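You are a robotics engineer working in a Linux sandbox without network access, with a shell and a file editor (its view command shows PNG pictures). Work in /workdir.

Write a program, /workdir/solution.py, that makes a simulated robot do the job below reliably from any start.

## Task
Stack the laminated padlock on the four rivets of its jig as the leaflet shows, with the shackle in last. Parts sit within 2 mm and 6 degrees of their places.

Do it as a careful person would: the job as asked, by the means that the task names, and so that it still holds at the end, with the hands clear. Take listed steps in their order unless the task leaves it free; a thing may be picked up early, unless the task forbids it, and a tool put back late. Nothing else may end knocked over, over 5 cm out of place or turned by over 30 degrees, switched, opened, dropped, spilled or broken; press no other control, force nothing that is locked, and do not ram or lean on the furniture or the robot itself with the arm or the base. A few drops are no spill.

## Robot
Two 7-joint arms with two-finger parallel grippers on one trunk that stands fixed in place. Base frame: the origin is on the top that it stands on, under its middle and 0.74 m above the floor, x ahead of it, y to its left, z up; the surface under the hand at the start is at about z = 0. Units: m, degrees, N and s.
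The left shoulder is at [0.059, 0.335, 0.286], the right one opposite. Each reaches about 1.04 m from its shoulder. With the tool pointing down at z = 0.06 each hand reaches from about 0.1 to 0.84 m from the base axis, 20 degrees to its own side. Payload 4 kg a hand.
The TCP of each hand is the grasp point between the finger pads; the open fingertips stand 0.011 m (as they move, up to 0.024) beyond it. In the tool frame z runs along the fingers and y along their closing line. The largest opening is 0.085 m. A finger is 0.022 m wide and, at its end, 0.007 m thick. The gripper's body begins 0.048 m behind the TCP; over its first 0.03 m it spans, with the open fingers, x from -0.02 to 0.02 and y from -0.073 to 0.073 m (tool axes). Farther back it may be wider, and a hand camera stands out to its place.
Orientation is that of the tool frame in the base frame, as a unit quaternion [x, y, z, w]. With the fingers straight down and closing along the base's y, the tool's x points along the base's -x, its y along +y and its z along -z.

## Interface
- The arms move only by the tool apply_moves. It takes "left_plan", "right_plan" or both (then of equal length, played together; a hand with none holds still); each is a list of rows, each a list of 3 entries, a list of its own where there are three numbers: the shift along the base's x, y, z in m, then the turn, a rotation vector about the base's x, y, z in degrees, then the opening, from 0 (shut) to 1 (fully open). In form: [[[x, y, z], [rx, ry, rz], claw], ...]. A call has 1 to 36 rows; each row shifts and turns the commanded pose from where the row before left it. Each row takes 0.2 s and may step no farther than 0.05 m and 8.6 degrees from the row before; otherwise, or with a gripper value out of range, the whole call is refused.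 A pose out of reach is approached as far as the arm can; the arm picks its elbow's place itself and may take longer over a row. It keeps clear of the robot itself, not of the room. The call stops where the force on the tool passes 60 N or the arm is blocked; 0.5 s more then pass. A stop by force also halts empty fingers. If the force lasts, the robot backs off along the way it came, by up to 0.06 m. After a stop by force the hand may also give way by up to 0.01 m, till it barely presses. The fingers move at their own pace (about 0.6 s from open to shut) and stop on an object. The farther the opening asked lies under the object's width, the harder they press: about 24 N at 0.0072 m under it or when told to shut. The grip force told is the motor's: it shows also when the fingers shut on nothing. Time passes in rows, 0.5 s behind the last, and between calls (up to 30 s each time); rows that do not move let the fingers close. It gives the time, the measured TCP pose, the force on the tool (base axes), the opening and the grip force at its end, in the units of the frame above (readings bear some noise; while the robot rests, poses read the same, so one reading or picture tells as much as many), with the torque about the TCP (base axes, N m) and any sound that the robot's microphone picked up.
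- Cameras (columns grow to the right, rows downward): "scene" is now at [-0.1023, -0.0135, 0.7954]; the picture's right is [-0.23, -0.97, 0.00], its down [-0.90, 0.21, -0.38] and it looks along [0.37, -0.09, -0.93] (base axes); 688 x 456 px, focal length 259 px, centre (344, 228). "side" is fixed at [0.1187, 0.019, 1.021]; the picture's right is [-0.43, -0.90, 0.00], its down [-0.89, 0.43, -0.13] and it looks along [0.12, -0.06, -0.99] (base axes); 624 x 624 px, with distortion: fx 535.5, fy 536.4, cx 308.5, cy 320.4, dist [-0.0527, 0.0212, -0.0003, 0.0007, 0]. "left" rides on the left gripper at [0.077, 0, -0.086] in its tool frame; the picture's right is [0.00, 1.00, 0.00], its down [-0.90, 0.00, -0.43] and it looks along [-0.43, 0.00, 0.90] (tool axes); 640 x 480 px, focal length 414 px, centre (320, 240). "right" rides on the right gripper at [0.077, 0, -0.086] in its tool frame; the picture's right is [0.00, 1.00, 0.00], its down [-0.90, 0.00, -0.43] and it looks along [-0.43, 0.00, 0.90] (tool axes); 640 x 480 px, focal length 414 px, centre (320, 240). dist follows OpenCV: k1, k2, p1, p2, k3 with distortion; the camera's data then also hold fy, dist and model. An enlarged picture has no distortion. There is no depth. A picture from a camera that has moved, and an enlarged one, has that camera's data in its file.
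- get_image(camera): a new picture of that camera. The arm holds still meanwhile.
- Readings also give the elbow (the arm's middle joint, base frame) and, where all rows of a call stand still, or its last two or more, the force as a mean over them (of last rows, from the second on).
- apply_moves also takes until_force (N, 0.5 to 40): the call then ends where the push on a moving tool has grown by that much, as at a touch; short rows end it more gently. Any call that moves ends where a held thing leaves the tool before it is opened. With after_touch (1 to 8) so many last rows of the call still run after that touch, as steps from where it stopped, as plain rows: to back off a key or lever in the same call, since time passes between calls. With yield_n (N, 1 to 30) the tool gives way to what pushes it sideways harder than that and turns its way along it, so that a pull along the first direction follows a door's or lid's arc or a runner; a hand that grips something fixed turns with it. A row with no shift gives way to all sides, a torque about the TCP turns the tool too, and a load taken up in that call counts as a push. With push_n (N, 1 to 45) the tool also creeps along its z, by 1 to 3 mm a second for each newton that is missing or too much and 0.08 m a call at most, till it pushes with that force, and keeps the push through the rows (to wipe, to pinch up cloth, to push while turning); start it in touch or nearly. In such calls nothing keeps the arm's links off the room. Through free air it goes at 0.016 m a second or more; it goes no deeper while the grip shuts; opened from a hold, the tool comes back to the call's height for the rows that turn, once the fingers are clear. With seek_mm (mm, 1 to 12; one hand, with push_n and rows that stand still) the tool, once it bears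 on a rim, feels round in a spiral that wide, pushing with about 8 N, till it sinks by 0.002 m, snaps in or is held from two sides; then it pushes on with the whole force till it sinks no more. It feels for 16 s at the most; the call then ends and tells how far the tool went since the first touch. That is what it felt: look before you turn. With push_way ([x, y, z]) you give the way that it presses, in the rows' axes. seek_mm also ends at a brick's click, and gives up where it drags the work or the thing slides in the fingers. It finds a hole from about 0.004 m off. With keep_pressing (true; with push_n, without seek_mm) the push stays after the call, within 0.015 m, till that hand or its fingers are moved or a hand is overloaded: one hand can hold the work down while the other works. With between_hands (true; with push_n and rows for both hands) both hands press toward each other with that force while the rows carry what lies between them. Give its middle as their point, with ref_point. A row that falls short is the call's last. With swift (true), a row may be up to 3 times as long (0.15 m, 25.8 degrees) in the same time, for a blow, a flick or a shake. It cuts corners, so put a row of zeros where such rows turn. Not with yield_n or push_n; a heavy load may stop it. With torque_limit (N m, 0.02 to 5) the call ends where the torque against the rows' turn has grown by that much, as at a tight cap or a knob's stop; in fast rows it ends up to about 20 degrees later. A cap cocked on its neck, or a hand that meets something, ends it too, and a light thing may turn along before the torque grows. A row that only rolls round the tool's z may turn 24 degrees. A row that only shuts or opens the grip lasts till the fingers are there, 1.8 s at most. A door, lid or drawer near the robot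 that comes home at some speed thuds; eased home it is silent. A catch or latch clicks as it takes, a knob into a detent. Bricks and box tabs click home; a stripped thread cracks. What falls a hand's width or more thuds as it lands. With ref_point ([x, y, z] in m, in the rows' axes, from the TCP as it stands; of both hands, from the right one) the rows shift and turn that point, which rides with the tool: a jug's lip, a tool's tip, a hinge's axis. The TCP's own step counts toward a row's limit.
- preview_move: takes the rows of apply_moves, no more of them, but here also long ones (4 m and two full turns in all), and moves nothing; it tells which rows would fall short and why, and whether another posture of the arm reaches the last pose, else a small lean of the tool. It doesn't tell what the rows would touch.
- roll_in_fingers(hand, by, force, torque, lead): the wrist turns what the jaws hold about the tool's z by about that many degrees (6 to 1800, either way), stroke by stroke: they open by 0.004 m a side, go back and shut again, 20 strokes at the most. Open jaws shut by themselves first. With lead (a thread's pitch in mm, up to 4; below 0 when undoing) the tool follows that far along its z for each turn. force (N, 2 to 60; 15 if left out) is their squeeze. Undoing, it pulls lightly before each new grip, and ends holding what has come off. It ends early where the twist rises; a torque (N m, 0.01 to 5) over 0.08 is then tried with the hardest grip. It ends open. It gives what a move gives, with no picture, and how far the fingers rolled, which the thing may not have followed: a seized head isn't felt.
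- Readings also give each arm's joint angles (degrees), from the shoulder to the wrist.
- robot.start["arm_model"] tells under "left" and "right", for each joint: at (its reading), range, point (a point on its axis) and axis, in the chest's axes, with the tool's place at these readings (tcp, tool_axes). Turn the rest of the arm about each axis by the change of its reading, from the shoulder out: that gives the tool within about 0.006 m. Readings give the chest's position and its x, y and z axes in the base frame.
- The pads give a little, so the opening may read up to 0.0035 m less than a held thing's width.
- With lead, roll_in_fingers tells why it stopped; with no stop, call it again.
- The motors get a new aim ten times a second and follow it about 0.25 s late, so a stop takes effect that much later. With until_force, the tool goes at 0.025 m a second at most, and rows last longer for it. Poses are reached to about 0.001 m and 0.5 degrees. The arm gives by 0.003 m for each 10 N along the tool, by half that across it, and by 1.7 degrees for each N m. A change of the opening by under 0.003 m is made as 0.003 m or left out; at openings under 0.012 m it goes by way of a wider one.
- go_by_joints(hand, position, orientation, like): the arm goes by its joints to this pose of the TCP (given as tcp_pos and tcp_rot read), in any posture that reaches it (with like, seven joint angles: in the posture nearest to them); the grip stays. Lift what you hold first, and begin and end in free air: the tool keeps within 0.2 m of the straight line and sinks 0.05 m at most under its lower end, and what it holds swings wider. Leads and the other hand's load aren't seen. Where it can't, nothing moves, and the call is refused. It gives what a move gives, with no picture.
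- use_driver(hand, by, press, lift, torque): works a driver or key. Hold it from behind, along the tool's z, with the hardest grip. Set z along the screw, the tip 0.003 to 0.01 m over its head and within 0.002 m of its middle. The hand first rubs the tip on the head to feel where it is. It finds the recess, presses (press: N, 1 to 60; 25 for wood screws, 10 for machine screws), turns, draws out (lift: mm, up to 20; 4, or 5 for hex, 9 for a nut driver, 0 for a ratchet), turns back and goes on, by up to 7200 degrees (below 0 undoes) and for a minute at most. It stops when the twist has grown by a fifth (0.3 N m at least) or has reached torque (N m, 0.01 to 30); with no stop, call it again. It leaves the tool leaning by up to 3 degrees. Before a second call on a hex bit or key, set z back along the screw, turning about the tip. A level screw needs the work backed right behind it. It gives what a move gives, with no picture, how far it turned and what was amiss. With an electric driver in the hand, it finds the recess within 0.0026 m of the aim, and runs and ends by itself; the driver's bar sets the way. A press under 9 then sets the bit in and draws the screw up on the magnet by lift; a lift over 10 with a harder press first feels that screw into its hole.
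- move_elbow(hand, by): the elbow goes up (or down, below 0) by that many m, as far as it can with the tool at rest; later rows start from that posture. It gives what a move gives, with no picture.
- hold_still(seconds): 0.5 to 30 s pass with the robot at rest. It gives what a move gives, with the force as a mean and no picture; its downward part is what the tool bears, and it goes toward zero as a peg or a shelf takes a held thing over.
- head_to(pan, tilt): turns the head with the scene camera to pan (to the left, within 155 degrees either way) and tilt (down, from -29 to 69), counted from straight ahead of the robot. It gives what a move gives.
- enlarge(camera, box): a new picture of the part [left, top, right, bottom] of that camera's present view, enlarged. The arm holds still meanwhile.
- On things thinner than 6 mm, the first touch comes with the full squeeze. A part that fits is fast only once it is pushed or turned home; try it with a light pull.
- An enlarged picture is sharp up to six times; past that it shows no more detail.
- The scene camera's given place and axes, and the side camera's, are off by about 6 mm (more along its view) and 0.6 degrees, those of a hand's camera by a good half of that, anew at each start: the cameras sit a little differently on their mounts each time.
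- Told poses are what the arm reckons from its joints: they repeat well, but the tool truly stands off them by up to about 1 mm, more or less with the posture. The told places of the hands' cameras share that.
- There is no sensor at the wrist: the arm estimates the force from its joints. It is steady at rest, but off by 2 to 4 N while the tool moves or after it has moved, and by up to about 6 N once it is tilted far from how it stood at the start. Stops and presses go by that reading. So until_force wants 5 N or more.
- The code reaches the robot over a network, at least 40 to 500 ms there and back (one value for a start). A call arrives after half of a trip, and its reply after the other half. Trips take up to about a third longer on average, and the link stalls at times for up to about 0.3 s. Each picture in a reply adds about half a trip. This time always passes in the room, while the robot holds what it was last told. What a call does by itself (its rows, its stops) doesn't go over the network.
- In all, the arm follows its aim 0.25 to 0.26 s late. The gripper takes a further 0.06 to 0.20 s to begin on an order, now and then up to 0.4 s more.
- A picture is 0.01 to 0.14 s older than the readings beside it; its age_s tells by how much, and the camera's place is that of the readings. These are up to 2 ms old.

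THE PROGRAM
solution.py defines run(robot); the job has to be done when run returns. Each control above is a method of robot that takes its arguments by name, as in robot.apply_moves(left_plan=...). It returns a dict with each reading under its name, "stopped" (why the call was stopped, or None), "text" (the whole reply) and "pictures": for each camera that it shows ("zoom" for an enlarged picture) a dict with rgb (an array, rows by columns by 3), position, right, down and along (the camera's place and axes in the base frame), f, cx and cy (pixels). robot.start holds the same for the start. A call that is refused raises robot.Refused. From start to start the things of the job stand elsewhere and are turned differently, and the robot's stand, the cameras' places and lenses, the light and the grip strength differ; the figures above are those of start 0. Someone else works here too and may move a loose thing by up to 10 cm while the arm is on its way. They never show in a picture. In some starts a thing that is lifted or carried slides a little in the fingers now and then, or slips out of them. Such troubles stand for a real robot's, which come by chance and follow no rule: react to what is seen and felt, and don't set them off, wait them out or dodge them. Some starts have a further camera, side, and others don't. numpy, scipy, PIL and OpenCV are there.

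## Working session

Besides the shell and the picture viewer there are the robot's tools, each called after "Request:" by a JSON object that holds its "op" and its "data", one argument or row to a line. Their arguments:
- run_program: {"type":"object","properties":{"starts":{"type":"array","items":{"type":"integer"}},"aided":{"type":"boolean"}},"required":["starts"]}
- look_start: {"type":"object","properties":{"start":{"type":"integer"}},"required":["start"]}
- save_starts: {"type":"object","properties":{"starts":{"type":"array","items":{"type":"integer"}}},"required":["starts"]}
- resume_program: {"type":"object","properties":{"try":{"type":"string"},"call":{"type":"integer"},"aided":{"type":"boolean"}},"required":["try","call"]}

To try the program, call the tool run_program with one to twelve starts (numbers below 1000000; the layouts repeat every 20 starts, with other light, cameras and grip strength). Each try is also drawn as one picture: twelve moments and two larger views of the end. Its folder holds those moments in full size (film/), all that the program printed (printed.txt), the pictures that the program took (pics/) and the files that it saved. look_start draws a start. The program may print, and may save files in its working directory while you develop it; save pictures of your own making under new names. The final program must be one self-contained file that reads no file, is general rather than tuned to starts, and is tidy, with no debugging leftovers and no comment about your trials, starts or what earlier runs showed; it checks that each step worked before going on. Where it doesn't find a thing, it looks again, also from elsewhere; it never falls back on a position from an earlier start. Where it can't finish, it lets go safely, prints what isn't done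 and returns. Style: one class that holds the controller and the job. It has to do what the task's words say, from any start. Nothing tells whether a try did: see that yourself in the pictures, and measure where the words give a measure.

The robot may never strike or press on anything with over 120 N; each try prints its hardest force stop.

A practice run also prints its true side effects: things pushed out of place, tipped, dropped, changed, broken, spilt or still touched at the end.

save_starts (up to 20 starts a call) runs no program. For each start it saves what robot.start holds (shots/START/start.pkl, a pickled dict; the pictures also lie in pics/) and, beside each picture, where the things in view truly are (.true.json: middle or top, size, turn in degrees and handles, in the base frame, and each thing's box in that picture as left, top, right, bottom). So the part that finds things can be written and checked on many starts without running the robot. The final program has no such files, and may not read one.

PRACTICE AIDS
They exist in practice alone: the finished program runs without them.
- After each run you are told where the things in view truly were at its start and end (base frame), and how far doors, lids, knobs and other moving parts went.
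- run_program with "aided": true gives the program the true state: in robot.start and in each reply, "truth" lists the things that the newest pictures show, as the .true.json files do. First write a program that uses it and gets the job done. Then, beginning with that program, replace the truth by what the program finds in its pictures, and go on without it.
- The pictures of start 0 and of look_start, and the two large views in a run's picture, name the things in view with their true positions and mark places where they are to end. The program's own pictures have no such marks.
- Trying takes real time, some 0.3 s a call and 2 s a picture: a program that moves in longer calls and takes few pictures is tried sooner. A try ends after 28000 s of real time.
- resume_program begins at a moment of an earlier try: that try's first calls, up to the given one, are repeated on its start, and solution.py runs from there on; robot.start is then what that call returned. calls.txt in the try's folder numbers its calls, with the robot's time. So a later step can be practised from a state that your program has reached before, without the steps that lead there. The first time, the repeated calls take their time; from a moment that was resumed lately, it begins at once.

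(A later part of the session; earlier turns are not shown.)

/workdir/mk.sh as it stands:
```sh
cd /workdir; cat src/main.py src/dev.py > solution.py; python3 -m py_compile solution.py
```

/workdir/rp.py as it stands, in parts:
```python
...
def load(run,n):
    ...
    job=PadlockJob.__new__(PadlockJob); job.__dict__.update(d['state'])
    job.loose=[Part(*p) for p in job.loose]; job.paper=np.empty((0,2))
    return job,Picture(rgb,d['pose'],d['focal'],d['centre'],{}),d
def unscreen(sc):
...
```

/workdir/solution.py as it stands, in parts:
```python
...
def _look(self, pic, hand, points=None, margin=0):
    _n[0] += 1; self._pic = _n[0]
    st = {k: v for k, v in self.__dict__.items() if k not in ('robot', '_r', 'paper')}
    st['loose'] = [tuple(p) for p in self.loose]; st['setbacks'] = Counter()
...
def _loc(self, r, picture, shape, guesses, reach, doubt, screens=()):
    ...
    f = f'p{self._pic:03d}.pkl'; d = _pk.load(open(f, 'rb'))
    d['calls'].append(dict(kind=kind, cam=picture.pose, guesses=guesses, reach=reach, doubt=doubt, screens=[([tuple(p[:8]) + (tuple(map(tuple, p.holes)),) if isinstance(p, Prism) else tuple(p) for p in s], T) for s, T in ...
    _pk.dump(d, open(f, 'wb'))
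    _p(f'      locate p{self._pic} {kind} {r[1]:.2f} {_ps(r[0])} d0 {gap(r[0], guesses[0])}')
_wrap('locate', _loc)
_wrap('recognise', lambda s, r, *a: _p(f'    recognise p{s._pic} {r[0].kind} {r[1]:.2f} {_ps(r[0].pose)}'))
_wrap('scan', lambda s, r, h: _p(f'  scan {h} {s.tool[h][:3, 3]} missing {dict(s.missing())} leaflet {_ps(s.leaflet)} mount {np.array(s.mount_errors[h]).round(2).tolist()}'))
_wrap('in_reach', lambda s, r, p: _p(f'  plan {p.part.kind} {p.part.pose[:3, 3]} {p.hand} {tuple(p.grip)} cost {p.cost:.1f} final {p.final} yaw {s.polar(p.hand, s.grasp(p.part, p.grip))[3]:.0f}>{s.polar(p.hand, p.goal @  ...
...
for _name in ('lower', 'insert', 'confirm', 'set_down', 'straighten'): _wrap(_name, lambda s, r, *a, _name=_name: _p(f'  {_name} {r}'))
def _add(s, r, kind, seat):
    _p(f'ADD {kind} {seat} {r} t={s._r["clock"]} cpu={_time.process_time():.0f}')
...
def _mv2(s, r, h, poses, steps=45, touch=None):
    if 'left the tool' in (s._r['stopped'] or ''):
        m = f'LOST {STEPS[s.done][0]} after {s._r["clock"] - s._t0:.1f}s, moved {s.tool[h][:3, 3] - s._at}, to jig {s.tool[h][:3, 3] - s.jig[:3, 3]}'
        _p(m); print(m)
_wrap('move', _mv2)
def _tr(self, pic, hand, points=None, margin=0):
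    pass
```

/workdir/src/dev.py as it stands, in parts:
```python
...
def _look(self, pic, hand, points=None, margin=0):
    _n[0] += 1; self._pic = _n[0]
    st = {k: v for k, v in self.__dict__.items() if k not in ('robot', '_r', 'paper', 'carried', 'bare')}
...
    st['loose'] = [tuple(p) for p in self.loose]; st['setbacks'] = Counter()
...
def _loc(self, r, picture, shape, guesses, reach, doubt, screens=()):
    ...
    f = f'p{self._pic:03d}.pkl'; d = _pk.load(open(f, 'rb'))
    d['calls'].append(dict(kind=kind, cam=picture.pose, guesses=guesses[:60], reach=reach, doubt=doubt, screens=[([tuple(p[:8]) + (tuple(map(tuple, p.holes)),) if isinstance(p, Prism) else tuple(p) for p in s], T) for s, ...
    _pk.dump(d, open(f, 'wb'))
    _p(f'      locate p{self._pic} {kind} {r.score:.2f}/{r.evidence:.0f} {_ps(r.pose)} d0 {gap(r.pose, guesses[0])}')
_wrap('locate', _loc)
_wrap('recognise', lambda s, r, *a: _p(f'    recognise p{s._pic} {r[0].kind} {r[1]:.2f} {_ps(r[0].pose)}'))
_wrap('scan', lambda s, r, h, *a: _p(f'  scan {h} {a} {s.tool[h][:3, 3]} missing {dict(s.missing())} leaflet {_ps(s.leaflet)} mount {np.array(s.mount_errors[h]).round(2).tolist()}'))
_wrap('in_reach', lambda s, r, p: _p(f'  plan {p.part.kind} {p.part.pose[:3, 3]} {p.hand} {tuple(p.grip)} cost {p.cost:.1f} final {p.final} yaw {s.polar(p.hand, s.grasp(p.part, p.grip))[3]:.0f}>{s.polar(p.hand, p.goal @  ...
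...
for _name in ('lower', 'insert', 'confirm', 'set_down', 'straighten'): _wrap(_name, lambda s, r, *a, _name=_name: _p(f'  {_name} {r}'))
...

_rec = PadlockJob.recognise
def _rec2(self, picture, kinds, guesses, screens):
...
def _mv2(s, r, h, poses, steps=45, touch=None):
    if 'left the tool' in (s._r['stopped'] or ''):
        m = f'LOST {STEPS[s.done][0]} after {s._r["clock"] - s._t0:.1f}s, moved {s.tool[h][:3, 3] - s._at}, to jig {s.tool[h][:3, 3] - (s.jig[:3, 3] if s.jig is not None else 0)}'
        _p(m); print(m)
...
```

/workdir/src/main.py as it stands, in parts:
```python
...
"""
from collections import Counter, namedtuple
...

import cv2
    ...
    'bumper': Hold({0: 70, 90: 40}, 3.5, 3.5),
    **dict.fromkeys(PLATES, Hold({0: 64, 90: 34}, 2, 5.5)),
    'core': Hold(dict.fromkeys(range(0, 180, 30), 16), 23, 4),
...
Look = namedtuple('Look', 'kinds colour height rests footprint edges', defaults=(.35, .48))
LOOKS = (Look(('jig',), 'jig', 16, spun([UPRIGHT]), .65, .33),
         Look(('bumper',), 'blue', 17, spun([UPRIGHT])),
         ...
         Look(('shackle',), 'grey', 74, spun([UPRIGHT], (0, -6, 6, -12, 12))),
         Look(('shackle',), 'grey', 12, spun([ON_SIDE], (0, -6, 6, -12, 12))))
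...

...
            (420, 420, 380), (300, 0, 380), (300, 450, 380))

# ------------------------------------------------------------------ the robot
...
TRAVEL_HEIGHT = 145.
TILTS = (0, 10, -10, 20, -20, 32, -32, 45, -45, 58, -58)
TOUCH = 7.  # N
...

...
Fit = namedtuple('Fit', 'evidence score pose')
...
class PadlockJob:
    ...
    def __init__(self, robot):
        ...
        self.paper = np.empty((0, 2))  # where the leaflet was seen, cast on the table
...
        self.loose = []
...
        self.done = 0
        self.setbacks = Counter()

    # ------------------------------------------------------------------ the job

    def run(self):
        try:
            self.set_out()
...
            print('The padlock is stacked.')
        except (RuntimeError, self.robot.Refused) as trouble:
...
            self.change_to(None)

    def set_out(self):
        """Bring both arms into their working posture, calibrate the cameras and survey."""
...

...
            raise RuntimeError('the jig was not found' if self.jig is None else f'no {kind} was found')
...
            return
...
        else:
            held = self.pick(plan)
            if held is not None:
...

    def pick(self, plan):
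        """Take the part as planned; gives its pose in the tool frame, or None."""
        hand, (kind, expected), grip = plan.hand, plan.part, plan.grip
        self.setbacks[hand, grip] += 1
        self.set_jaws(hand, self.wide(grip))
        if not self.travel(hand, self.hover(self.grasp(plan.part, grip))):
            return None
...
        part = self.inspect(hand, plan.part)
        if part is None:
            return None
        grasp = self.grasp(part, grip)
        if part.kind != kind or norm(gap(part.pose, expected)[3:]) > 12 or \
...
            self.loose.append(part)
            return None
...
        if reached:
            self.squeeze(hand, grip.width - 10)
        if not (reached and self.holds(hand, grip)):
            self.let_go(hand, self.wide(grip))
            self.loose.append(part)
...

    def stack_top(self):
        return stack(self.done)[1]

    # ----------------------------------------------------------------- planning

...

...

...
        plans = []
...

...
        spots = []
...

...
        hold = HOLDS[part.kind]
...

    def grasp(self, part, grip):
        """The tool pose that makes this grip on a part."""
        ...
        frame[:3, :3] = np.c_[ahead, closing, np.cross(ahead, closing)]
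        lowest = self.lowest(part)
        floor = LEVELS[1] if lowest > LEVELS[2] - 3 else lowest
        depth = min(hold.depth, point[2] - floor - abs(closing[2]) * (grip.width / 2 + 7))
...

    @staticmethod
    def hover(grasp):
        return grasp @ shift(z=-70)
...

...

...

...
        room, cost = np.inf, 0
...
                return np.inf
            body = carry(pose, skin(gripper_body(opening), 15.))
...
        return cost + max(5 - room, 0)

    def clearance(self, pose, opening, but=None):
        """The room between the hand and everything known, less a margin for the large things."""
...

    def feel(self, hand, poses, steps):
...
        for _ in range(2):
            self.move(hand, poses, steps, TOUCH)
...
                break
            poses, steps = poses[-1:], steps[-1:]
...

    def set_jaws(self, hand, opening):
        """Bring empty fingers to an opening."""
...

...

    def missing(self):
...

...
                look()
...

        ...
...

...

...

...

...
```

```bash
cd /workdir && python3 - <<'E'
from ed import *
rep("Hold({0: 64, 90: 34}, 2, 4.5)","Hold({0: 64, 90: 34}, 2, 5.5)")
rep("LOOKS = (Look(('jig',), 'grey', 16,","LOOKS = (Look(('jig',), 'jig', 16,")
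rep('''         Look(('shackle',), 'grey', 12, spun([ON_SIDE], (0, -6, 6, -12, 12))))
''','''         Look(('shackle',), 'grey', 12, spun([ON_SIDE], (0, -6, 6, -12, 12))))
ANY_WAY = spun([turn(axis, lean) for axis in 'xy' for lean in range(-90, 91, 15)], np.arange(0, 180, 7.5))

# The workplace as a grid of points, and the points over it from which it is searched.
GRID_STEP = 1.5
GRID = np.dstack(np.meshgrid(np.arange(100, 630, GRID_STEP), np.arange(-580, 580, GRID_STEP), indexing='ij'))
LOOKOUTS = ((350, 330, 450), (350, 90, 450), (270, 200, 380), (420, 200, 380),
            (420, 420, 380), (300, 0, 380), (300, 450, 380))
''')
rep("Picture = namedtuple('Picture', 'rgb pose focal centre slopes')","Picture = namedtuple('Picture', 'rgb pose focal centre slopes muted', defaults=(False,))")
cut("        self.loose = []\n        self.done = 0","    def set_out(self):",'''        self.bare = np.zeros(GRID.shape[:2], bool)  # where the table was seen to be free
        self.loose = []
        self.carried = None  # the plan whose part is in the fingers
        self.done = 0
        self.setbacks = Counter()

    # ------------------------------------------------------------------ the job

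    def run(self):
        try:
            self.set_out()
            while self.done < len(STEPS):
                self.setbacks['tries'] += 1
                if self.setbacks['tries'] > 15:
                    raise RuntimeError(f'the {STEPS[self.done][0]} did not get to its place')
                self.advance(STEPS[self.done][0])
            print('The padlock is stacked.')
        except (RuntimeError, self.robot.Refused) as trouble:
            print(f'Stopped: {trouble}. Not stacked:', ', '.join(kind for kind, _ in STEPS[self.done:]))
        with suppress(RuntimeError, self.robot.Refused):
            self.put_back()
            self.change_to(None)

''')
rep("from collections import Counter, namedtuple\n","from collections import Counter, namedtuple\nfrom contextlib import suppress\n")
cut("    def add(self, kind, seat):","    def stack_top(self):",'''    def advance(self, kind):
        """One try at bringing a part of this kind to its seat, or a move nearer to it."""
        if not self.search(kind, self.wanted()[kind] - 1):
            raise RuntimeError('the jig was not found' if self.jig is None else f'no {kind} was found')
        if STEPS[min(self.done, len(STEPS) - 1)][0] != kind or not self.wanted():
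            return
        unseen, plan = self.missing()[kind], self.choose(kind)
        if plan is None:
            self.setbacks['plans'] += 1
            near = next(self.middle(part) for part in self.loose if part.kind == kind)
            self.loose = [part for part in self.loose if norm(self.middle(part) - near) > 80]
        else:
            held = self.pick(plan)
            if held is not None:
                self.insert(plan, held) if plan.final else self.set_down(plan, held, plan.goal)
            near = self.tool[plan.hand][:3, 3]
        self.search(kind, unseen, near)

    def pick(self, plan):
        """Take the part as planned; gives its pose in the tool frame, or None."""
        hand, (kind, expected), grip = plan.hand, plan.part, plan.grip
        self.setbacks[hand, grip] += 1
        self.set_jaws(hand, self.wide(grip))
        if not self.travel(hand, self.hover(self.grasp(plan.part, grip))):
            return None
        self.loose = [part for part in self.loose if part is not plan.part]
        part = self.inspect(hand, plan.part)
        if part is None:
            return None
        grasp = self.grasp(part, grip)
        if part.kind != kind or norm(gap(part.pose, expected)[3:]) > 12 or \\
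                self.clearance(grasp, self.wide(grip)) < self.least_room() - .5:
            self.loose.append(part)
            return None
        reached = self.feel(hand, [grasp @ shift(z=-35), grasp @ shift(z=-10), grasp], (8, 5, 2))
        held = inv(self.tool[hand]) @ part.pose
        if reached:
            self.squeeze(hand, grip.width - 10)
        if not (reached and self.holds(hand, grip)):
            self.let_go(hand, self.wide(grip))
            self.loose.append(part)
            return None
        self.carried = plan._replace(part=part)
        self.move(hand, [shift(z=20) @ self.aim[hand]], 8)
        return shift(y=-carry(held, (0, 0, HOLDS[kind].height))[1]) @ held

    def insert(self, plan, gripped):
        """Line the held part up over the rivets, lower it and let go; failing that, take it back."""
        hand, on_jig = plan.hand, inv(self.jig) @ plan.goal
        rise = shift(z=RIVET_TOP + 8 - on_jig[2, 3])
        if self.holds(hand, plan.grip):
            self.travel(hand, rise @ plan.goal @ inv(gripped), 35)
        for aside in ((0, 0), (0, 0), (-1, 0), (1, 0), (0, 1), (0, -1), (-2, 0), (2, 0)):
            held = self.line_up(plan, gripped, rise @ on_jig)
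            if held is None:
                break
            seated = self.jig @ on_jig @ inv(held)
            if self.lower(plan, shift(*seated[:2, :2] @ aside) @ seated):
                self.carried = None
            if not (self.carried and self.holds(hand, plan.grip)):
                self.set_jaws(hand, plan.grip.width + 5)
            self.move(hand, [shift(z=(rise @ seated - self.aim[hand])[2, 3]) @ self.aim[hand]], 10)
            if not self.carried:
                self.confirm(hand)
                return
        self.put_back()

    def line_up(self, plan, gripped, on_jig):
        """Bring the held part to a pose on the jig by sight; gives its pose in the tool, or None."""
        hand = plan.hand
        for _ in range(4):
            held = self.measure(hand, plan.part.kind, gripped) if self.holds(hand, plan.grip) else None
            if held is None:
                return None
            there = self.jig @ on_jig @ inv(held)
            if norm(gap(there, self.tool[hand])) < 3:
                break
            self.move(hand, [there], 10)
        return held

    def lower(self, plan, seated):
        """Go down till the part or the fingertips land; tells whether that was low enough."""
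        hand, left_over = plan.hand, self.left_over(seated, plan.grip)
        ways = [(RIVET_TOP + 4 - STEPS[self.done][1], 2), (self.way_in() + 2, 4), (left_over - 3, 2)]
        for force in (TOUCH, 2 * TOUCH, 2 * TOUCH):
            before = self.tool[hand][2, 3] - seated[2, 3]
            heights, steps = zip(*[way for way in ways if way[0] < before] or ways[-1:])
            self.move(hand, [shift(z=height) @ seated for height in heights], steps, force)
            height = self.tool[hand][2, 3] - seated[2, 3]
            if not self.holds(hand, plan.grip):
                break
            if height < left_over + 2.8:
                return True
            if force > TOUCH and before - height < 1.5:
                break
        return False

    def confirm(self, hand):
        """Look whether the part of this step sits on its seat, and if so count the step as done."""
        kind, seat = STEPS[self.done]
        goal = self.jig @ shift(z=seat)
        cloud = np.vstack([carry(goal, skin(SHAPES[kind])), carry(self.jig, skin(stack(self.done)[0] + PINS))])
        picture = self.look(hand, cloud, 6)
        screens = [self.own_fingers(hand), (PINS, self.jig), self.stack_screen()]
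        guesses = [shift(z=z) @ goal for z in (0, 2, -2, 4, -4, 7)]
        _, score, pose = self.locate(picture, SHAPES[kind], guesses, 1.6, (1, 1, 4, 3, 3, 3), screens)
        # A picture tells less about the distance along its line of sight than across it.
        sight = unit(self.middle(Part(kind, goal)) - picture.pose[:3, 3])
        error = gap(pose, goal)
        along, across = abs(error[:3] @ sight), norm(np.cross(error[:3], sight))
        if score < .35 or along > (2.3 if kind in PLATES else 6) or across > 2 or norm(error[3:]) > 6:
            return False
        if kind in LAYERS:
            self.place_jig(pose @ shift(z=-seat))
        self.done += 1
        self.setbacks.clear()
        return True

    def set_down(self, plan, held, pose):
        """Put the held part down away from the jig."""
        hand, there = plan.hand, pose @ inv(held)
        if self.holds(hand, plan.grip):
            self.travel(hand, shift(z=30) @ there, 35)
        if self.holds(hand, plan.grip):
            self.feel(hand, [shift(z=8) @ there, shift(z=-1.5) @ there], (5, 1.5))
            self.let_go(hand, self.wide(plan.grip))
            self.loose.append(Part(plan.part.kind, pose))
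        self.carried = None

    def put_back(self):
        """Return the part in the fingers, if there is one, to where it was taken from."""
        plan = self.carried
        if plan:
            self.set_down(plan, inv(self.grasp(plan.part, plan.grip)) @ plan.part.pose, plan.part.pose)

    def way_in(self):
        """How far above its seat the part of this step begins to be guided."""
        kind, seat = STEPS[self.done]
        return (RIVET_TOP if kind in LAYERS else max(self.stack_top(), seat + 7)) - seat

    def left_over(self, seated, grip):
        """How far short of a tool pose the fingertips land on the stack."""
        tips = carry(seated, skin(fingers(grip.width)))[:, 2].min() - self.jig[2, 3]
        return max(self.stack_top() - tips, 0)

''')
cut("    def forget(self, part):","    def grasp(self, part, grip):",'''    # ----------------------------------------------------------------- planning

    def choose(self, kind):
        """The cheapest plan that brings a part of this kind on, by a detour if need be."""
        parts, spots = [part for part in self.loose if part.kind == kind], self.free_spots()
        direct = self.uncrowded([plan for part in parts for plan in self.onward(part, spots)], 12)
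        return self.first_in_reach(direct) or self.first_in_reach(self.detours(parts[0], spots))

    def onward(self, part, spots):
        """The ways to take a part to its seat, or to stand it up on a spot if it is lying."""
        seat = self.jig @ shift(z=STEPS[self.done][1])
        plans = list(self.plans(part, [seat, seat @ turn('z', 180)], True))
        if abs(part.pose[2, 2]) < .7 and part.kind != 'shackle':
            standing = [shift(*spot) @ turn('z', yaw) for spot in spots for yaw in range(0, 360, 45)]
            plans += self.plans(part, standing, False)
        return plans

    def detours(self, part, spots):
        """The ways to lay a part on a spot, turned so that there is a way onward from there."""
        plans = []
        for spot, yaw in product(spots, range(0, 360, 45)):
            laid = self.resting(Part(part.kind, turn('z', yaw) @ self.squared(part)), spot, 0)
            for after in self.uncrowded(self.onward(Part(part.kind, laid), [spot]), 2, part)[:1]:
                plans += [plan._replace(cost=plan.cost + after.cost) for plan in self.plans(part, [laid], False)]
        return self.uncrowded(plans, 12)

    def free_spots(self):
        """A few points of the bare table with room round them, near the jig by preference."""
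        room = GRID_STEP * cv2.distanceTransform(np.pad(self.bare, 1).astype(np.uint8), cv2.DIST_L2, 5)[1:-1, 1:-1]
        for part in self.known():
            room = np.minimum(room, norm(GRID - self.middle(part)[:2], axis=2) - 35)
        merit = np.minimum(room, 60) - norm((GRID - self.jig[:2, 3]) * (1, .4), axis=2) / 20
        spots = []
        while len(spots) < 3 and merit[room > 35].max(initial=-np.inf) > -np.inf:
            spots.append(GRID[room > 35][merit[room > 35].argmax()])
            merit[norm(GRID - spots[-1], axis=2) < 130] = -np.inf
        return spots

    def plans(self, part, goals, final):
        """Yield the ways, with their costs, to take a part to one of some poses."""
        hold = HOLDS[part.kind]
        preferred = next(iter(hold.widths.values()))
        for (line, width), flip, tilt in product(hold.widths.items(), (0, 180), TILTS):
            grip, slope = Grip(line + flip, width, tilt), abs((part.pose @ turn('z', line))[2, 0])
            if slope > .45:
                continue
            grasp, ends = self.grasp(part, grip), goals
            if final and part.kind == 'core':  # it is round: only the fingers need be square
                ends = [goal @ turn('z', angle - line) for goal in goals for angle in (0, 90)]
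            for hand in SIDES:
                taking = (max(self.strain(hand, grasp), self.strain(hand, self.hover(grasp)))
                          + 3 * (hand != self.working) + 3 * (width != preferred) + 10 * slope
                          + 2 * self.setbacks[hand, grip] + abs(tilt) / 5)
                for goal in ends if taking < np.inf else ():
                    there = goal @ inv(part.pose) @ grasp
                    lean = np.degrees(np.arccos(np.clip(-there[2, 2], -1, 1)))
                    cost = taking + self.strain(hand, there) + lean / 5 if lean < 60 else np.inf
                    if cost < np.inf:
                        rolls = [self.polar(hand, pose)[3] for pose in (self.aim[hand], grasp, there)]
                        yield Plan(cost + np.abs(np.diff(rolls)).sum() / 120, hand, part, grip, goal, final)

    def uncrowded(self, plans, count, but=None):
        """About so many of the cheapest plans that touch nothing, with crowding in their costs."""
        clear, taking = [], {}
        for plan in sorted(plans, key=lambda plan: plan.cost):
            if len(clear) >= 3 * count or (len(clear) >= count and plan.cost > clear[0].cost + 8):
                break
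            grasp, key = self.grasp(plan.part, plan.grip), (id(plan.part), plan.grip)
            if key not in taking:
                poses = [grasp @ shift(z=-back) for back in (0, 25, 50, 70)]
                taking[key] = self.crowding(poses, self.wide(plan.grip), but or plan.part)
            there = plan.goal @ inv(plan.part.pose) @ grasp
            if plan.final:
                short = self.left_over(there, plan.grip)
                there, held_fast = shift(z=short) @ there, short < self.way_in() - 3.5
            else:
                held_fast = carry(there, skin(fingers(plan.grip.width)))[:, 2].min() > -1
            if taking[key] < np.inf and held_fast:
                putting = self.crowding([there, shift(z=25) @ there], plan.grip.width + 5, but or plan.part)
                if putting < np.inf:
                    clear.append(plan._replace(cost=plan.cost + max(taking[key], putting)))
        return sorted(clear, key=lambda plan: plan.cost)

    def first_in_reach(self, plans):
        for plan in plans:
            self.change_to(plan.hand)
            if self.in_reach(plan):
                return plan
        return None

''')
cut("    def crowding(self, plan):","    def clearance(self",'''    def resting(self, part, spot, level):
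        """A part's pose, shifted so that it rests on a level with its middle over a spot."""
        return shift(*spot - self.middle(part)[:2], level - self.lowest(part)) @ part.pose

    def least_room(self):
        """The least room asked round the fingers; where no plan is found, they may nudge things."""
        return .5 - 1.5 * min(self.setbacks['plans'], 3)

    def crowding(self, poses, opening, but):
        """A cost for how near some poses take the hand to other things; infinite if it touches."""
        room, cost = np.inf, 0
        for pose in poses:
            room = min(room, self.clearance(pose, opening, but))
            if room < self.least_room():
                return np.inf
            body = carry(pose, skin(gripper_body(opening), 15.))
            cost = max(cost, 6 * (distance(COLUMNS, body).min() < 5))
        return cost + max(5 - room, 0)

''')
cut("    def feel(self","    def set_jaws",'''    def feel(self, hand, poses, steps):
        """Go through poses unless something is in the way; tells whether the hand got near."""
        for _ in range(2):
            self.move(hand, poses, steps, TOUCH)
            short = norm(gap(self.tool[hand], poses[-1])[:3])
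            if short < 2:
                break
            poses, steps = poses[-1:], steps[-1:]
        return short < 5

''')
cut("    def missing(self):","    def view(self",'''    def wanted(self):
        return Counter(kind for kind, _ in STEPS[self.done:]) + Counter(jig=self.jig is None)

    def missing(self):
        return self.wanted() - Counter(part.kind for part in self.loose)

    def search(self, kind, spare, near=None):
        """Look ever farther and closer till the jig and all but so many of a kind are known."""
        hands = sorted(SIDES, key=lambda hand: hand != self.working)
        far = [(hand, x, y * SIDES[hand], height) for hand in hands for x, y, height in LOOKOUTS]
        close = [(hands[0], near[0] + x, near[1] + y, height) for x, y, height in
                 ((0, 0, 330), (60, 70, 380), (-40, -70, 380)) if near is not None]
        looks = [*(partial(self.scan_from, *place) for place in close),
                 *(partial(self.search_jig, kind, yaw) for yaw in (0, 60) if close),
                 *(partial(self.scan_from, *place) for place in far),
                 *(partial(self.search_jig, kind, yaw) for yaw in (30, 90)),
                 self.loose.clear,
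                 *(partial(self.scan_from, *place, kind) for place in close + far)]
        for look in looks:
            if self.jig is None or self.missing()[kind] > spare:
                look()
        return self.jig is not None and self.missing()[kind] <= spare

    def search_jig(self, kind, yaw):
        """Look whether a part that went astray is on its seat, or anywhere else on the jig."""
        hand = self.working
        if self.jig is not None and self.go_to_view(hand, *self.jig[:2, 3], 290, yaw) and not self.confirm(hand):
            self.rummage(hand, kind, [carry(self.jig, (0, 0, z)) for z in (25, 45, 65)], 45)

    def rummage(self, hand, kind, points, reach):
        """Look for a part that lies any way at all, within reach of one of some points."""
        picture = self.look(hand, np.array(points), reach + 35)
        things = [(SHAPES[part.kind], part.pose) for part in self.loose]
        if self.jig is not None:
            shape = SHAPES['jig'] + stack(self.done)[0]
            _, score, pose = self.locate(picture, shape, [self.jig], 4, (3, 3, .2, .05, .05, 1))
            things.append((shape, pose if score > .3 else self.jig))
        picture = self.mute(picture, things)
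        screens = [self.own_fingers(hand)]
        centred = shift(*-self.middle(Part(kind, UPRIGHT)))
        guesses = [shift(*point) @ way @ centred for point in points for way in ANY_WAY]
        _, score, pose = self.locate(picture, SHAPES[kind], guesses, reach, (10,) * 6, screens)
        found = score > .45 and self.lowest(Part(kind, pose)) > -5
        if found:
            self.loose.append(Part(kind, pose))
        return found

''')
rep("from functools import lru_cache\n","from functools import lru_cache, partial\n")
rep('''    def view(self, hand, x, y, height=450.):
        """The easiest tool pose whose camera looks down on a point of the table."""''','''    def view(self, hand, x, y, height=450., liked=0):
        """The easiest tool pose, near a liked yaw, whose camera looks down on a point of the table."""''')
rep("slant / 3 + abs(yaw) / 30","slant / 3 + abs(yaw - liked) / 30")
cut("    def scan_from(self","    def known(self):",'''    def go_to_view(self, hand, *place):
        pose = self.view(hand, *place)
        if pose is None:
            return False
        self.change_to(hand)
        self.set_jaws(hand, FULL_OPENING)
        return self.travel(hand, pose) or self.straighten(hand, pose)

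    def scan_from(self, hand, x, y, height, sought=None):
        if self.go_to_view(hand, x, y, height):
            self.scan(hand, sought)

    def scan(self, hand, sought=None):
        """Note whatever missing things the hand's camera shows; a sought kind may lie any way."""
        picture = self.look(hand)
        if len(self.mount_errors[hand]) < 2:
            self.calibrate(hand, picture)
            picture = picture._replace(pose=self.tool[hand] @ self.mount(hand))
        own = self.cover(picture, [carry(self.tool[hand], skin((piece,), 15.))
                                   for piece in fingers(self.opening[hand])], 12)
        colours = self.colours(picture.rgb, ~own)
        self.find_leaflet(picture, colours['white'] & ~own)
        self.bare |= self.from_above(picture, colours['green'] & ~own, 0) > .5
        for look in LOOKS:
            failures = 0
            for guesses in self.candidates(picture, look, colours[look.colour], own):
                failures += not self.identify(hand, look, guesses)
                if failures == 4:
                    break
        for look in [look for look in LOOKS if sought in look.kinds][-1:]:
            faint = look._replace(footprint=.2)
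            for guesses in islice(self.candidates(picture, faint, colours[look.colour], own), 2):
                middle = self.middle(Part(sought, guesses[0]))
                sight = unit(picture.pose[:3, 3] - middle)
                if sought in self.missing():
                    self.rummage(hand, sought, [middle, middle + 15 * sight], 20)

''')
rep("from itertools import product\n","from itertools import islice, product\n")
rep('''            parts = [Part(look.kinds[0], turn('z', yaw) @ rest) for rest in look.rests]
            guesses = [shift(*spot[:2] - self.middle(part)[:2], LEVELS[1] - self.lowest(part)) @ part.pose
                       for part in parts]
''','''            guesses = [self.resting(Part(look.kinds[0], turn('z', yaw) @ rest), spot, LEVELS[1])
                       for rest in look.rests]
''')
rep("""        return {'blue': yellow < -.4, 'red': red > .65, 'yellow': golden, 'grey': grey,
""","""        return {'blue': yellow < -.4, 'red': red > .65, 'yellow': golden, 'grey': grey,
                'jig': grey | golden | (yellow < -.4), 'green': (red < .09) & (abs(yellow) < .09),
""")
cut("    def from_above(self","    def find_leaflet",'''    def from_above(self, picture, mask, height):
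        """A mask of a picture, cast on the grid of the workplace at some height."""
        pixels = self.project(picture, np.insert(GRID, 2, height, axis=2)).astype(np.float32)
        return cv2.remap(mask.astype(np.float32), pixels, None, cv2.INTER_LINEAR)

''')
rep("seen, points = self.from_above(picture, white, 0)","seen = self.from_above(picture, white, 0)")
rep("if points[labels == i][:, 0].max() > 600","if GRID[labels == i][:, 0].max() > 600")
rep("abs(points[0, int(middles[i, 0]), 1]) < 450]","abs(GRID[0, int(middles[i, 0]), 1]) < 450]")
rep("points[np.isin(labels, large)][:, :2]])","GRID[np.isin(labels, large)]])")
rep("seen, points = self.from_above(picture, mask, look.height)","seen = self.from_above(picture, mask, look.height)")
rep("np.arange(-54, 55) * 1.5","np.arange(-54, 55) * GRID_STEP")
rep('''            yield points[row, col], yaws[scores[:, row, col].argmax()]
            best[norm(points - points[row, col], axis=2) < apart] = 0''','''            yield GRID[row, col], yaws[scores[:, row, col].argmax()]
            best[norm(GRID - GRID[row, col], axis=2) < apart] = 0''')
rep('''            shape, reach = shape + SHACKLE_BLOCK, 24
''','''            shape, reach = shape + SHACKLE_BLOCK, 24
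        if kind == 'jig' and self.done:
            shape += stack(self.done)[0]
''')
rep('''            _, score, pose = self.locate(picture, stack(self.done)[0] + PINS, [self.jig], 5,
                                         (3, 3, .2, .05, .05, 1), screens)
            if score > .3:
                self.place_jig(pose)
        return held
''','''            found = self.locate(picture, stack(self.done)[0] + PINS, [self.jig], 5,
                                (3, 3, .2, .05, .05, 1), screens)
            if found.score > .3:
                self.place_jig(found.pose)
            elif -np.inf < found.evidence < -30:  # much of it should show, but does not
                self.jig = held = None
        return held
''')
rep('''    @staticmethod
    def contrast(''','''    def mute(self, picture, things):
        """The picture without the edges that known things (shape, pose) account for."""
        muted = np.zeros(picture.rgb.shape[:2], np.uint8)
        for shape, pose in things:
            radius = round(.9 * self.scale(picture, pose[:3, 3]))
            pixels = self.project(picture, carry(pose, self.visible_edges(picture, shape, pose, ())[0]))
            for pixel in np.clip(pixels, -5e3, 5e3).round().astype(int):
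                cv2.circle(muted, tuple(pixel.tolist()), radius, 1, -1)
        return picture._replace(slopes={}, muted=muted > 0)

    @staticmethod
    def contrast(''')
rep('''            picture.slopes[blur] = tensor / (np.median(tensor[..., 0] + tensor[..., 2]) + .02)
''','''            picture.slopes[blur] = tensor / (np.median(tensor[..., 0] + tensor[..., 2]) + .02)
            picture.slopes[blur][picture.muted] = 0
''')
rep('''        axis = np.arange(-int(reach / .8), int(reach / .8) + 1) * .8
''','''        step = max(.8, reach / 30)
        axis = np.arange(-int(reach / step), int(reach / step) + 1) * step
''')
rep("self.contrast(picture, .5 * scale, pixels","self.contrast(picture, .6 * step * scale, pixels")
save()

d=open('src/dev.py').read()
d=d.replace("if k not in ('robot', '_r', 'paper')}","if k not in ('robot', '_r', 'paper', 'carried', 'bare')}\n    if points is None: st['bare'] = np.packbits(self.bare)")
d=d.replace("screens], result=r))","screens], result=(r.pose, r.score)))").replace("guesses=guesses, reach","guesses=guesses[:60], reach")
d=d.replace("{kind} {r[1]:.2f} {_ps(r[0])} d0 {gap(r[0], guesses[0])}","{kind} {r.score:.2f}/{r.evidence:.0f} {_ps(r.pose)} d0 {gap(r.pose, guesses[0])}")
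d=d.replace("lambda s, r, h: _p(f'  scan {h}","lambda s, r, h, *a: _p(f'  scan {h} {a}")
i=d.index("def _add("); j=d.index("_rec = ")
d=d[:i]+'''_adv = PadlockJob.advance
def _adv2(s, kind):
    n = s.done; _adv(s, kind)
    _p(f'ADD {kind} {STEPS[n][1]} {s.done > n} t={s._r["clock"]} cpu={_time.process_time():.0f}')
    if s.done == n: print('retry', kind, STEPS[n][1], end='; ')
PadlockJob.advance = _adv2
_wrap('rummage', lambda s, r, *a: _p(f'  rummage p{s._pic} {r} {_ps(s.loose[-1].pose) if r else ""}'))

'''+d[j:]
d=d.replace("to jig {s.tool[h][:3, 3] - s.jig[:3, 3]}","to jig {s.tool[h][:3, 3] - (s.jig[:3, 3] if s.jig is not None else 0)}")
d=d.replace("def _tr(self, pic, hand, points=None, margin=0):\n    pass\n","")
open('src/dev.py','w').write(d)
E
python3 -c "import sys; sys.path.insert(0,'src'); import main" && cat mk.sh
```

```text
cd /workdir; cat src/main.py src/dev.py > solution.py; python3 -m py_compile solution.py
```

```bash
cd /workdir && python3 - <<'E'
from ed import *
rep("                self.advance(STEPS[self.done][0])\n","                self.advance()\n")
rep('''    def advance(self, kind):
        """One try at bringing a part of this kind to its seat, or a move nearer to it."""
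''','''    def advance(self):
        """One try at bringing the next part to its seat, or a move nearer to it."""
        step, (kind, _) = self.done, STEPS[self.done]
''')
rep("        if STEPS[min(self.done, len(STEPS) - 1)][0] != kind or not self.wanted():\n","        if self.done > step:\n")
rep('''                 *(partial(self.search_jig, kind, yaw) for yaw in (0, 60) if close),
''','''                 *(partial(self.search_jig, kind, yaw, near) for yaw in (0, 60) if close),
''')
rep('''                 *(partial(self.search_jig, kind, yaw) for yaw in (30, 90)),
''','''                 *(partial(self.search_jig, kind, yaw, near) for yaw in (30, 90)),
''')
cut("    def search_jig(self","    def rummage(self",'''    def search_jig(self, kind, yaw, near):
        """Look whether a part that was let go near some point is on its seat, or elsewhere on the jig."""
        hand = self.working
        if self.jig is None or not self.go_to_view(hand, *self.jig[:2, 3], 260, (yaw, 25)):
            return
        picture = self.look(hand, carry(self.jig, skin(SHAPES['jig'])), 6)
        found = self.locate(picture, SHAPES['jig'], [self.jig], 8, (4, 4, 2, .05, .05, 3),
                            [self.own_fingers(hand), self.stack_screen()])
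        if found.score > .3:
            self.place_jig(found.pose)
        if near is None or norm(near[:2] - self.jig[:2, 3]) > 40 or not self.confirm(hand):
            self.rummage(hand, kind, [carry(self.jig, (0, 0, z)) for z in (25, 45, 65)], 45)

''')
rep('''            shape = SHAPES['jig'] + stack(self.done)[0]
            _, score, pose = self.locate(picture, shape, [self.jig], 4, (3, 3, .2, .05, .05, 1))
            things.append((shape, pose if score > .3 else self.jig))
''','''            things.append((SHAPES['jig'] + stack(self.done)[0], self.jig))
''')
rep('''    def view(self, hand, x, y, height=450., liked=0):
        """The easiest tool pose, near a liked yaw, whose camera looks down on a point of the table."""''','''    def view(self, hand, x, y, height=450., liked=(0, 0)):
        """The easiest tool pose, near a liked yaw and slant, whose camera looks at a point of the table."""''')
rep("slant / 3 + abs(yaw - liked) / 30","abs(yaw - liked[0]) / 30 + abs(slant - liked[1]) / 3")
save()
d=open('src/dev.py').read()
d=d.replace("def _adv2(s, kind):\n    n = s.done; _adv(s, kind)","def _adv2(s):\n    n = s.done; kind = STEPS[n][0]; _adv(s)")
open('src/dev.py','w').write(d)
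r=open('rp.py').read()
r=r.replace("job.paper=np.empty((0,2))\n","job.paper=np.empty((0,2)); job.carried=None\n    job.bare=np.unpackbits(job.bare)[:GRID[...,0].size].reshape(GRID.shape[:2])>0 if hasattr(job,'bare') else np.zeros(GRID.shape[:2],bool)\n")
open('rp.py','w').write(r)
E
cat > plan_test.py <<'E'
import sys,glob,time
from rp import *
run='runs/018_start5'
job,pic,d=load(run,54)
for f in sorted(glob.glob(run+'/p???.pkl')):
    j,p,dd=load(run,int(f[-7:-4]))
    if p.focal>430: continue
    h=dd['hand']
    own=j.cover(p,[carry(j.tool[h],skin((q,),15.)) for q in fingers(j.opening[h])],12)
    job.bare|=j.from_above(p,j.colours(p.rgb,~own)['green']&~own,0)>.5
spots=job.free_spots(); print(spots)
im=cv2.cvtColor(job.bare.astype(np.uint8)*255,cv2.COLOR_GRAY2BGR)
for s in spots: cv2.circle(im,(int((s[1]+580)/1.5),int((s[0]-100)/1.5)),20,(0,0,255),2)
cv2.imwrite('/tmp/o.png',im[::-1,::-1])
job.first_in_reach=lambda plans: plans[0] if plans else None
base=list(job.loose)
def chain(kind,step,pose):
    job.done=step; job.loose=[p for p in base if p.kind!=kind and p.kind in [k for k,_ in STEPS[step:]]]+[Part(kind,pose)]
    out=[]
    for _ in range(4):
        t=time.process_time(); plan=job.choose(kind); t=time.process_time()-t
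        if plan is None: out.append('NONE %.0fs'%t); break
        g=job.grasp(plan.part,plan.grip); th=plan.goal@inv(plan.part.pose)@g
        out.append('%s%s c%.0f lean%.0f %s %.0fs'%(plan.hand[0],tuple(plan.grip),plan.cost,np.degrees(np.arccos(-th[2,2]-1e-9*np.sign(-th[2,2]))),'FINAL' if plan.final else ps(plan.goal).round(),t))
        if plan.final: break
        job.loose[-1]=Part(kind,plan.goal)
    print(kind,ps(pose).round(),*out,sep=' | ')
if __name__=='__main__':
  chain('core',6,shift(306.1,-248,7.9)@turn('ZYX',(63.6,0,90)))
  rng=np.random.default_rng(0)
  for kind,step,rest in (('core',6,ON_SIDE),('bar',8,ON_SIDE),('bar',8,ON_END),('shackle',13,ON_SIDE)):
    for i in range(4):
        spot=[(200,-130),(420,-30),(180,-480),(480,-450)][i]
        chain(kind,step,job.resting(Part(kind,turn('z',rng.uniform(0,360))@rest),np.array(spot),0))
E
OMP_NUM_THREADS=1 python3 plan_test.py
```

```text
[array([ 241., -208.]), array([184., -91.]), array([ 359.5, -515.5])]
core | [ 306. -248.    8.   64.    0.   90.] | l(180, 16, 0) c28 lean0 [ 221. -146.    8.   64.    0.   90.] 2s | l(180, 16, 32) c24 lean58 [ 360. -516.    0.    0.    0.    0.] 0s | r(0, 16, 0) c1 lean0 FINAL 0s
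core | [ 213. -141.    8. -131.    0.   90.] | r(180, 16, 32) c32 lean58 [ 244. -212.    0.  180.    0.    0.] 0s | l(0, 16, 0) c3 lean0 FINAL 0s
core | [403. -32.   8.  97.   0.  90.] | l(0, 16, 0) c30 lean0 [ 224. -210.    8.   97.    0.   90.] 2s | l(180, 16, 32) c27 lean58 [ 360. -516.    0.    0.    0.    0.] 0s | r(0, 16, 0) c1 lean0 FINAL 0s
core | [ 176. -464.    8.   15.    0.   90.] | l(180, 16, -20) c45 lean20 [200. -87.   8. -75.   0.  90.] 2s | l(180, 16, 32) c24 lean58 [ 360. -516.    0.    0.    0.    0.] 0s | r(0, 16, 0) c1 lean0 FINAL 0s
core | [ 478. -433.    8.    6.    0.   90.] | r(180, 16, 10) c33 lean10 [ 224. -210.    8.   96.    0.   90.] 2s | l(180, 16, 32) c24 lean58 [ 360. -516.    0.    0.    0.    0.] 0s | r(0, 16, 0) c1 lean0 FINAL 0s
bar | [ 206. -128.    5.  -67.    0.   90.] | NONE 1s
bar | [423. -25.   6. -31.   0.  90.] | NONE 1s
bar | [ 184. -485.    6. -142.    0.   90.] | NONE 1s
bar | [ 486. -451.    5.  -97.    0.   90.] | NONE 1s
bar | [ 206. -128.   13. -164.   90.    0.] | NONE 1s
bar | [414. -28.  13. -23.  90.   0.] | NONE 1s
bar | [ 178. -475.   13.  -66.   90.    0.] | NONE 1s
bar | [ 474. -450.   13.    1.   90.    0.] | NONE 1s
shackle | [ 228. -107.    5.  -51.    0.   90.] | l(0, 47.6, -58) c35 lean32 FINAL 0s
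shackle | [412.   5.   5.  12.   0.  90.] | NONE 1s
shackle | [ 216. -485.    5.  -97.    0.   90.] | r(0, 47.6, 20) c40 lean20 [ 382. -544.    5. -142.   -0.   90.] 1s | l(0, 47.6, -58) c28 lean32 FINAL 0s
shackle | [ 448. -434.    5.   63.    0.   90.] | r(180, 47.6, 0) c29 lean0 [ 371. -550.    5. -162.    0.   90.] 1s | l(0, 47.6, -58) c26 lean32 FINAL 0s/workdir/plan_test.py:34: UserWarning: Gimbal lock detected. Setting third angle to zero since it is not possible to uniquely determine all angles.
  chain(kind,step,job.resting(Part(kind,turn('z',rng.uniform(0,360))@rest),np.array(spot),0))
```

View /tmp/o.png

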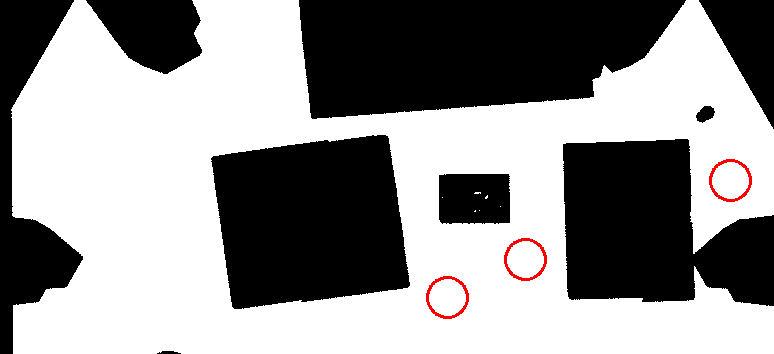

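```bash
cd /workdir && python3 - <<'E'
from ed import *
cut("        lowest = self.lowest(part)\n        floor","    @staticmethod\n    def hover",'''        lowest, lying = self.lowest(part), abs(part.pose[2, 2]) < .7
        floor = LEVELS[1] if abs(lowest - LEVELS[2]) < 3 else lowest
        depth = min(7 if lying else hold.depth, point[2] - floor - abs(closing[2]) * (grip.width / 2 + 7))
        # Set the lowest corner of the pads that deep, with their overlap centred on the point.
        depth = max(depth, 1)
        sin, cos = np.sin(np.radians(abs(grip.tilt))), np.cos(np.radians(grip.tilt))
        overlap = min(depth / max(sin * cos, 1e-6), 22 / cos)
        along = (11 * cos + depth * sin / cos - overlap / 2) * np.sign(grip.tilt)
        pose = frame @ shift(along, 0, 11 * sin - depth) @ turn('y', 180 - grip.tilt) @ shift(z=-tip(grip.width))
        if lying and pose[:3, 2] @ part.pose[:3, 2] < -.4:  # fit to stand it up: stay above its underside
            beyond = -carry(inv(part.pose) @ pose, skin(fingers(grip.width)))[:, 2].min()
            pose = shift(*part.pose[:3, 2] * max(beyond + .7, 0)) @ pose
        return pose

''')
rep("TILTS = (0, 10, -10, 20, -20, 32, -32, 45, -45, 58, -58)","TILTS = (0, 10, -10, 20, -20, 32, -32, 37, -37, 45, -45, 53, -53, 58, -58)")
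rep("while len(spots) < 3 and","while len(spots) < 4 and")
save()
E
OMP_NUM_THREADS=1 python3 plan_test.py 2>&1 | grep -v -i "gimbal\|chain("; sh mk.sh
```

```text
[array([ 241., -208.]), array([184., -91.]), array([ 359.5, -515.5]), array([ 419.5, -209.5])]
core | [ 306. -248.    8.   64.    0.   90.] | r(180, 16, 32) c20 lean58 [318. 312.   0. 135.   0.   0.] 0s | r(240, 16, 0) c2 lean0 FINAL 0s
core | [ 213. -141.    8. -131.    0.   90.] | r(180, 16, 32) c26 lean58 [318. 312.   0. 180.   0.   0.] 0s | r(210, 16, 0) c2 lean0 FINAL 0s
core | [403. -32.   8.  97.   0.  90.] | l(0, 16, 0) c29 lean0 [ 258. -206.    8.  -83.    0.   90.] 3s | l(0, 16, -53) c23 lean37 [318. 312.   0. -90.   0.   0.] 0s | r(90, 16, 0) c2 lean0 FINAL 0s
core | [ 176. -464.    8.   15.    0.   90.] | l(180, 16, -20) c45 lean20 [168. -95.   8. 105.   0.  90.] 3s | r(180, 16, 32) c20 lean58 [318. 312.   0. 135.   0.   0.] 0s | r(240, 16, 0) c2 lean0 FINAL 0s
core | [ 478. -433.    8.    6.    0.   90.] | r(0, 16, 0) c30 lean0 [ 361. -532.    8. -174.    0.   90.] 3s | l(0, 16, -53) c24 lean37 [184. -91.   0. 180.   0.   0.] 0s | l(0, 16, 0) c3 lean0 FINAL 0s
bar | [ 206. -128.    5.  -67.    0.   90.] | l(0, 27, -58) c30 lean32 [318. 312.   0. -45.   0.   0.] 0s | r(90, 11, 0) c2 lean0 FINAL 0s
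bar | [423. -25.   6. -31.   0.  90.] | l(0, 27, -20) c50 lean20 [ 247. -207.    6.  -76.    0.   90.] 3s | l(180, 27, 32) c33 lean58 [ 360. -516.    0.    0.    0.    0.] 0s | r(270, 11, 0) c3 lean0 FINAL 0s
bar | [ 184. -485.    6. -142.    0.   90.] | l(180, 27, 32) c34 lean58 [ 241. -208.    0.    0.    0.    0.] 0s | l(270, 11, 0) c4 lean0 FINAL 0s
bar | [ 486. -451.    5.  -97.    0.   90.] | r(0, 27, 0) c38 lean0 [189. -87.   5. -52.   0.  90.] 2s | l(180, 27, 32) c30 lean58 [ 241. -208.    0.    0.    0.    0.] 0s | l(270, 11, 0) c4 lean0 FINAL 0s
bar | [ 206. -128.   13. -164.   90.    0.] | l(90, 11, -58) c24 lean32 [ 244. -212.    0.  180.    0.    0.] 0s | l(90, 11, 0) c4 lean0 FINAL 0s
bar | [414. -28.  13. -23.  90.   0.] | r(90, 11, 0) c28 lean0 [ 190.  -89.   13. -158.   90.    0.] 3s | l(90, 11, -58) c24 lean32 [ 241. -208.    0.  180.    0.    0.] 0s | l(90, 11, 0) c4 lean0 FINAL 0s
bar | [ 178. -475.   13.  -66.   90.    0.] | r(270, 11, 20) c42 lean20 [182. -97.  13.  69.  90.   0.] 3s | r(270, 11, 37) c21 lean53 [318. 312.   0.  90.   0.   0.] 0s | r(270, 11, 0) c2 lean0 FINAL 0s
bar | [ 474. -450.   13.    1.   90.    0.] | r(270, 11, 0) c32 lean0 [ 360. -521.   13.   91.   90.    0.] 3s | l(90, 11, -58) c23 lean32 [184. -91.   0.  90.   0.   0.] 0s | l(90, 11, 0) c3 lean0 FINAL 0s
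shackle | [ 228. -107.    5.  -51.    0.   90.] | l(0, 47.6, -53) c29 lean37 FINAL 0s
shackle | [412.   5.   5.  12.   0.  90.] | NONE 1s
shackle | [ 216. -485.    5.  -97.    0.   90.] | r(0, 47.6, 20) c40 lean20 [ 382. -544.    5. -142.   -0.   90.] 1s | l(0, 47.6, -58) c28 lean32 FINAL 0s
shackle | [ 448. -434.    5.   63.    0.   90.] | r(180, 47.6, 0) c29 lean0 [ 371. -550.    5. -162.    0.   90.] 1s | l(0, 47.6, -53) c25 lean37 FINAL 0s
```

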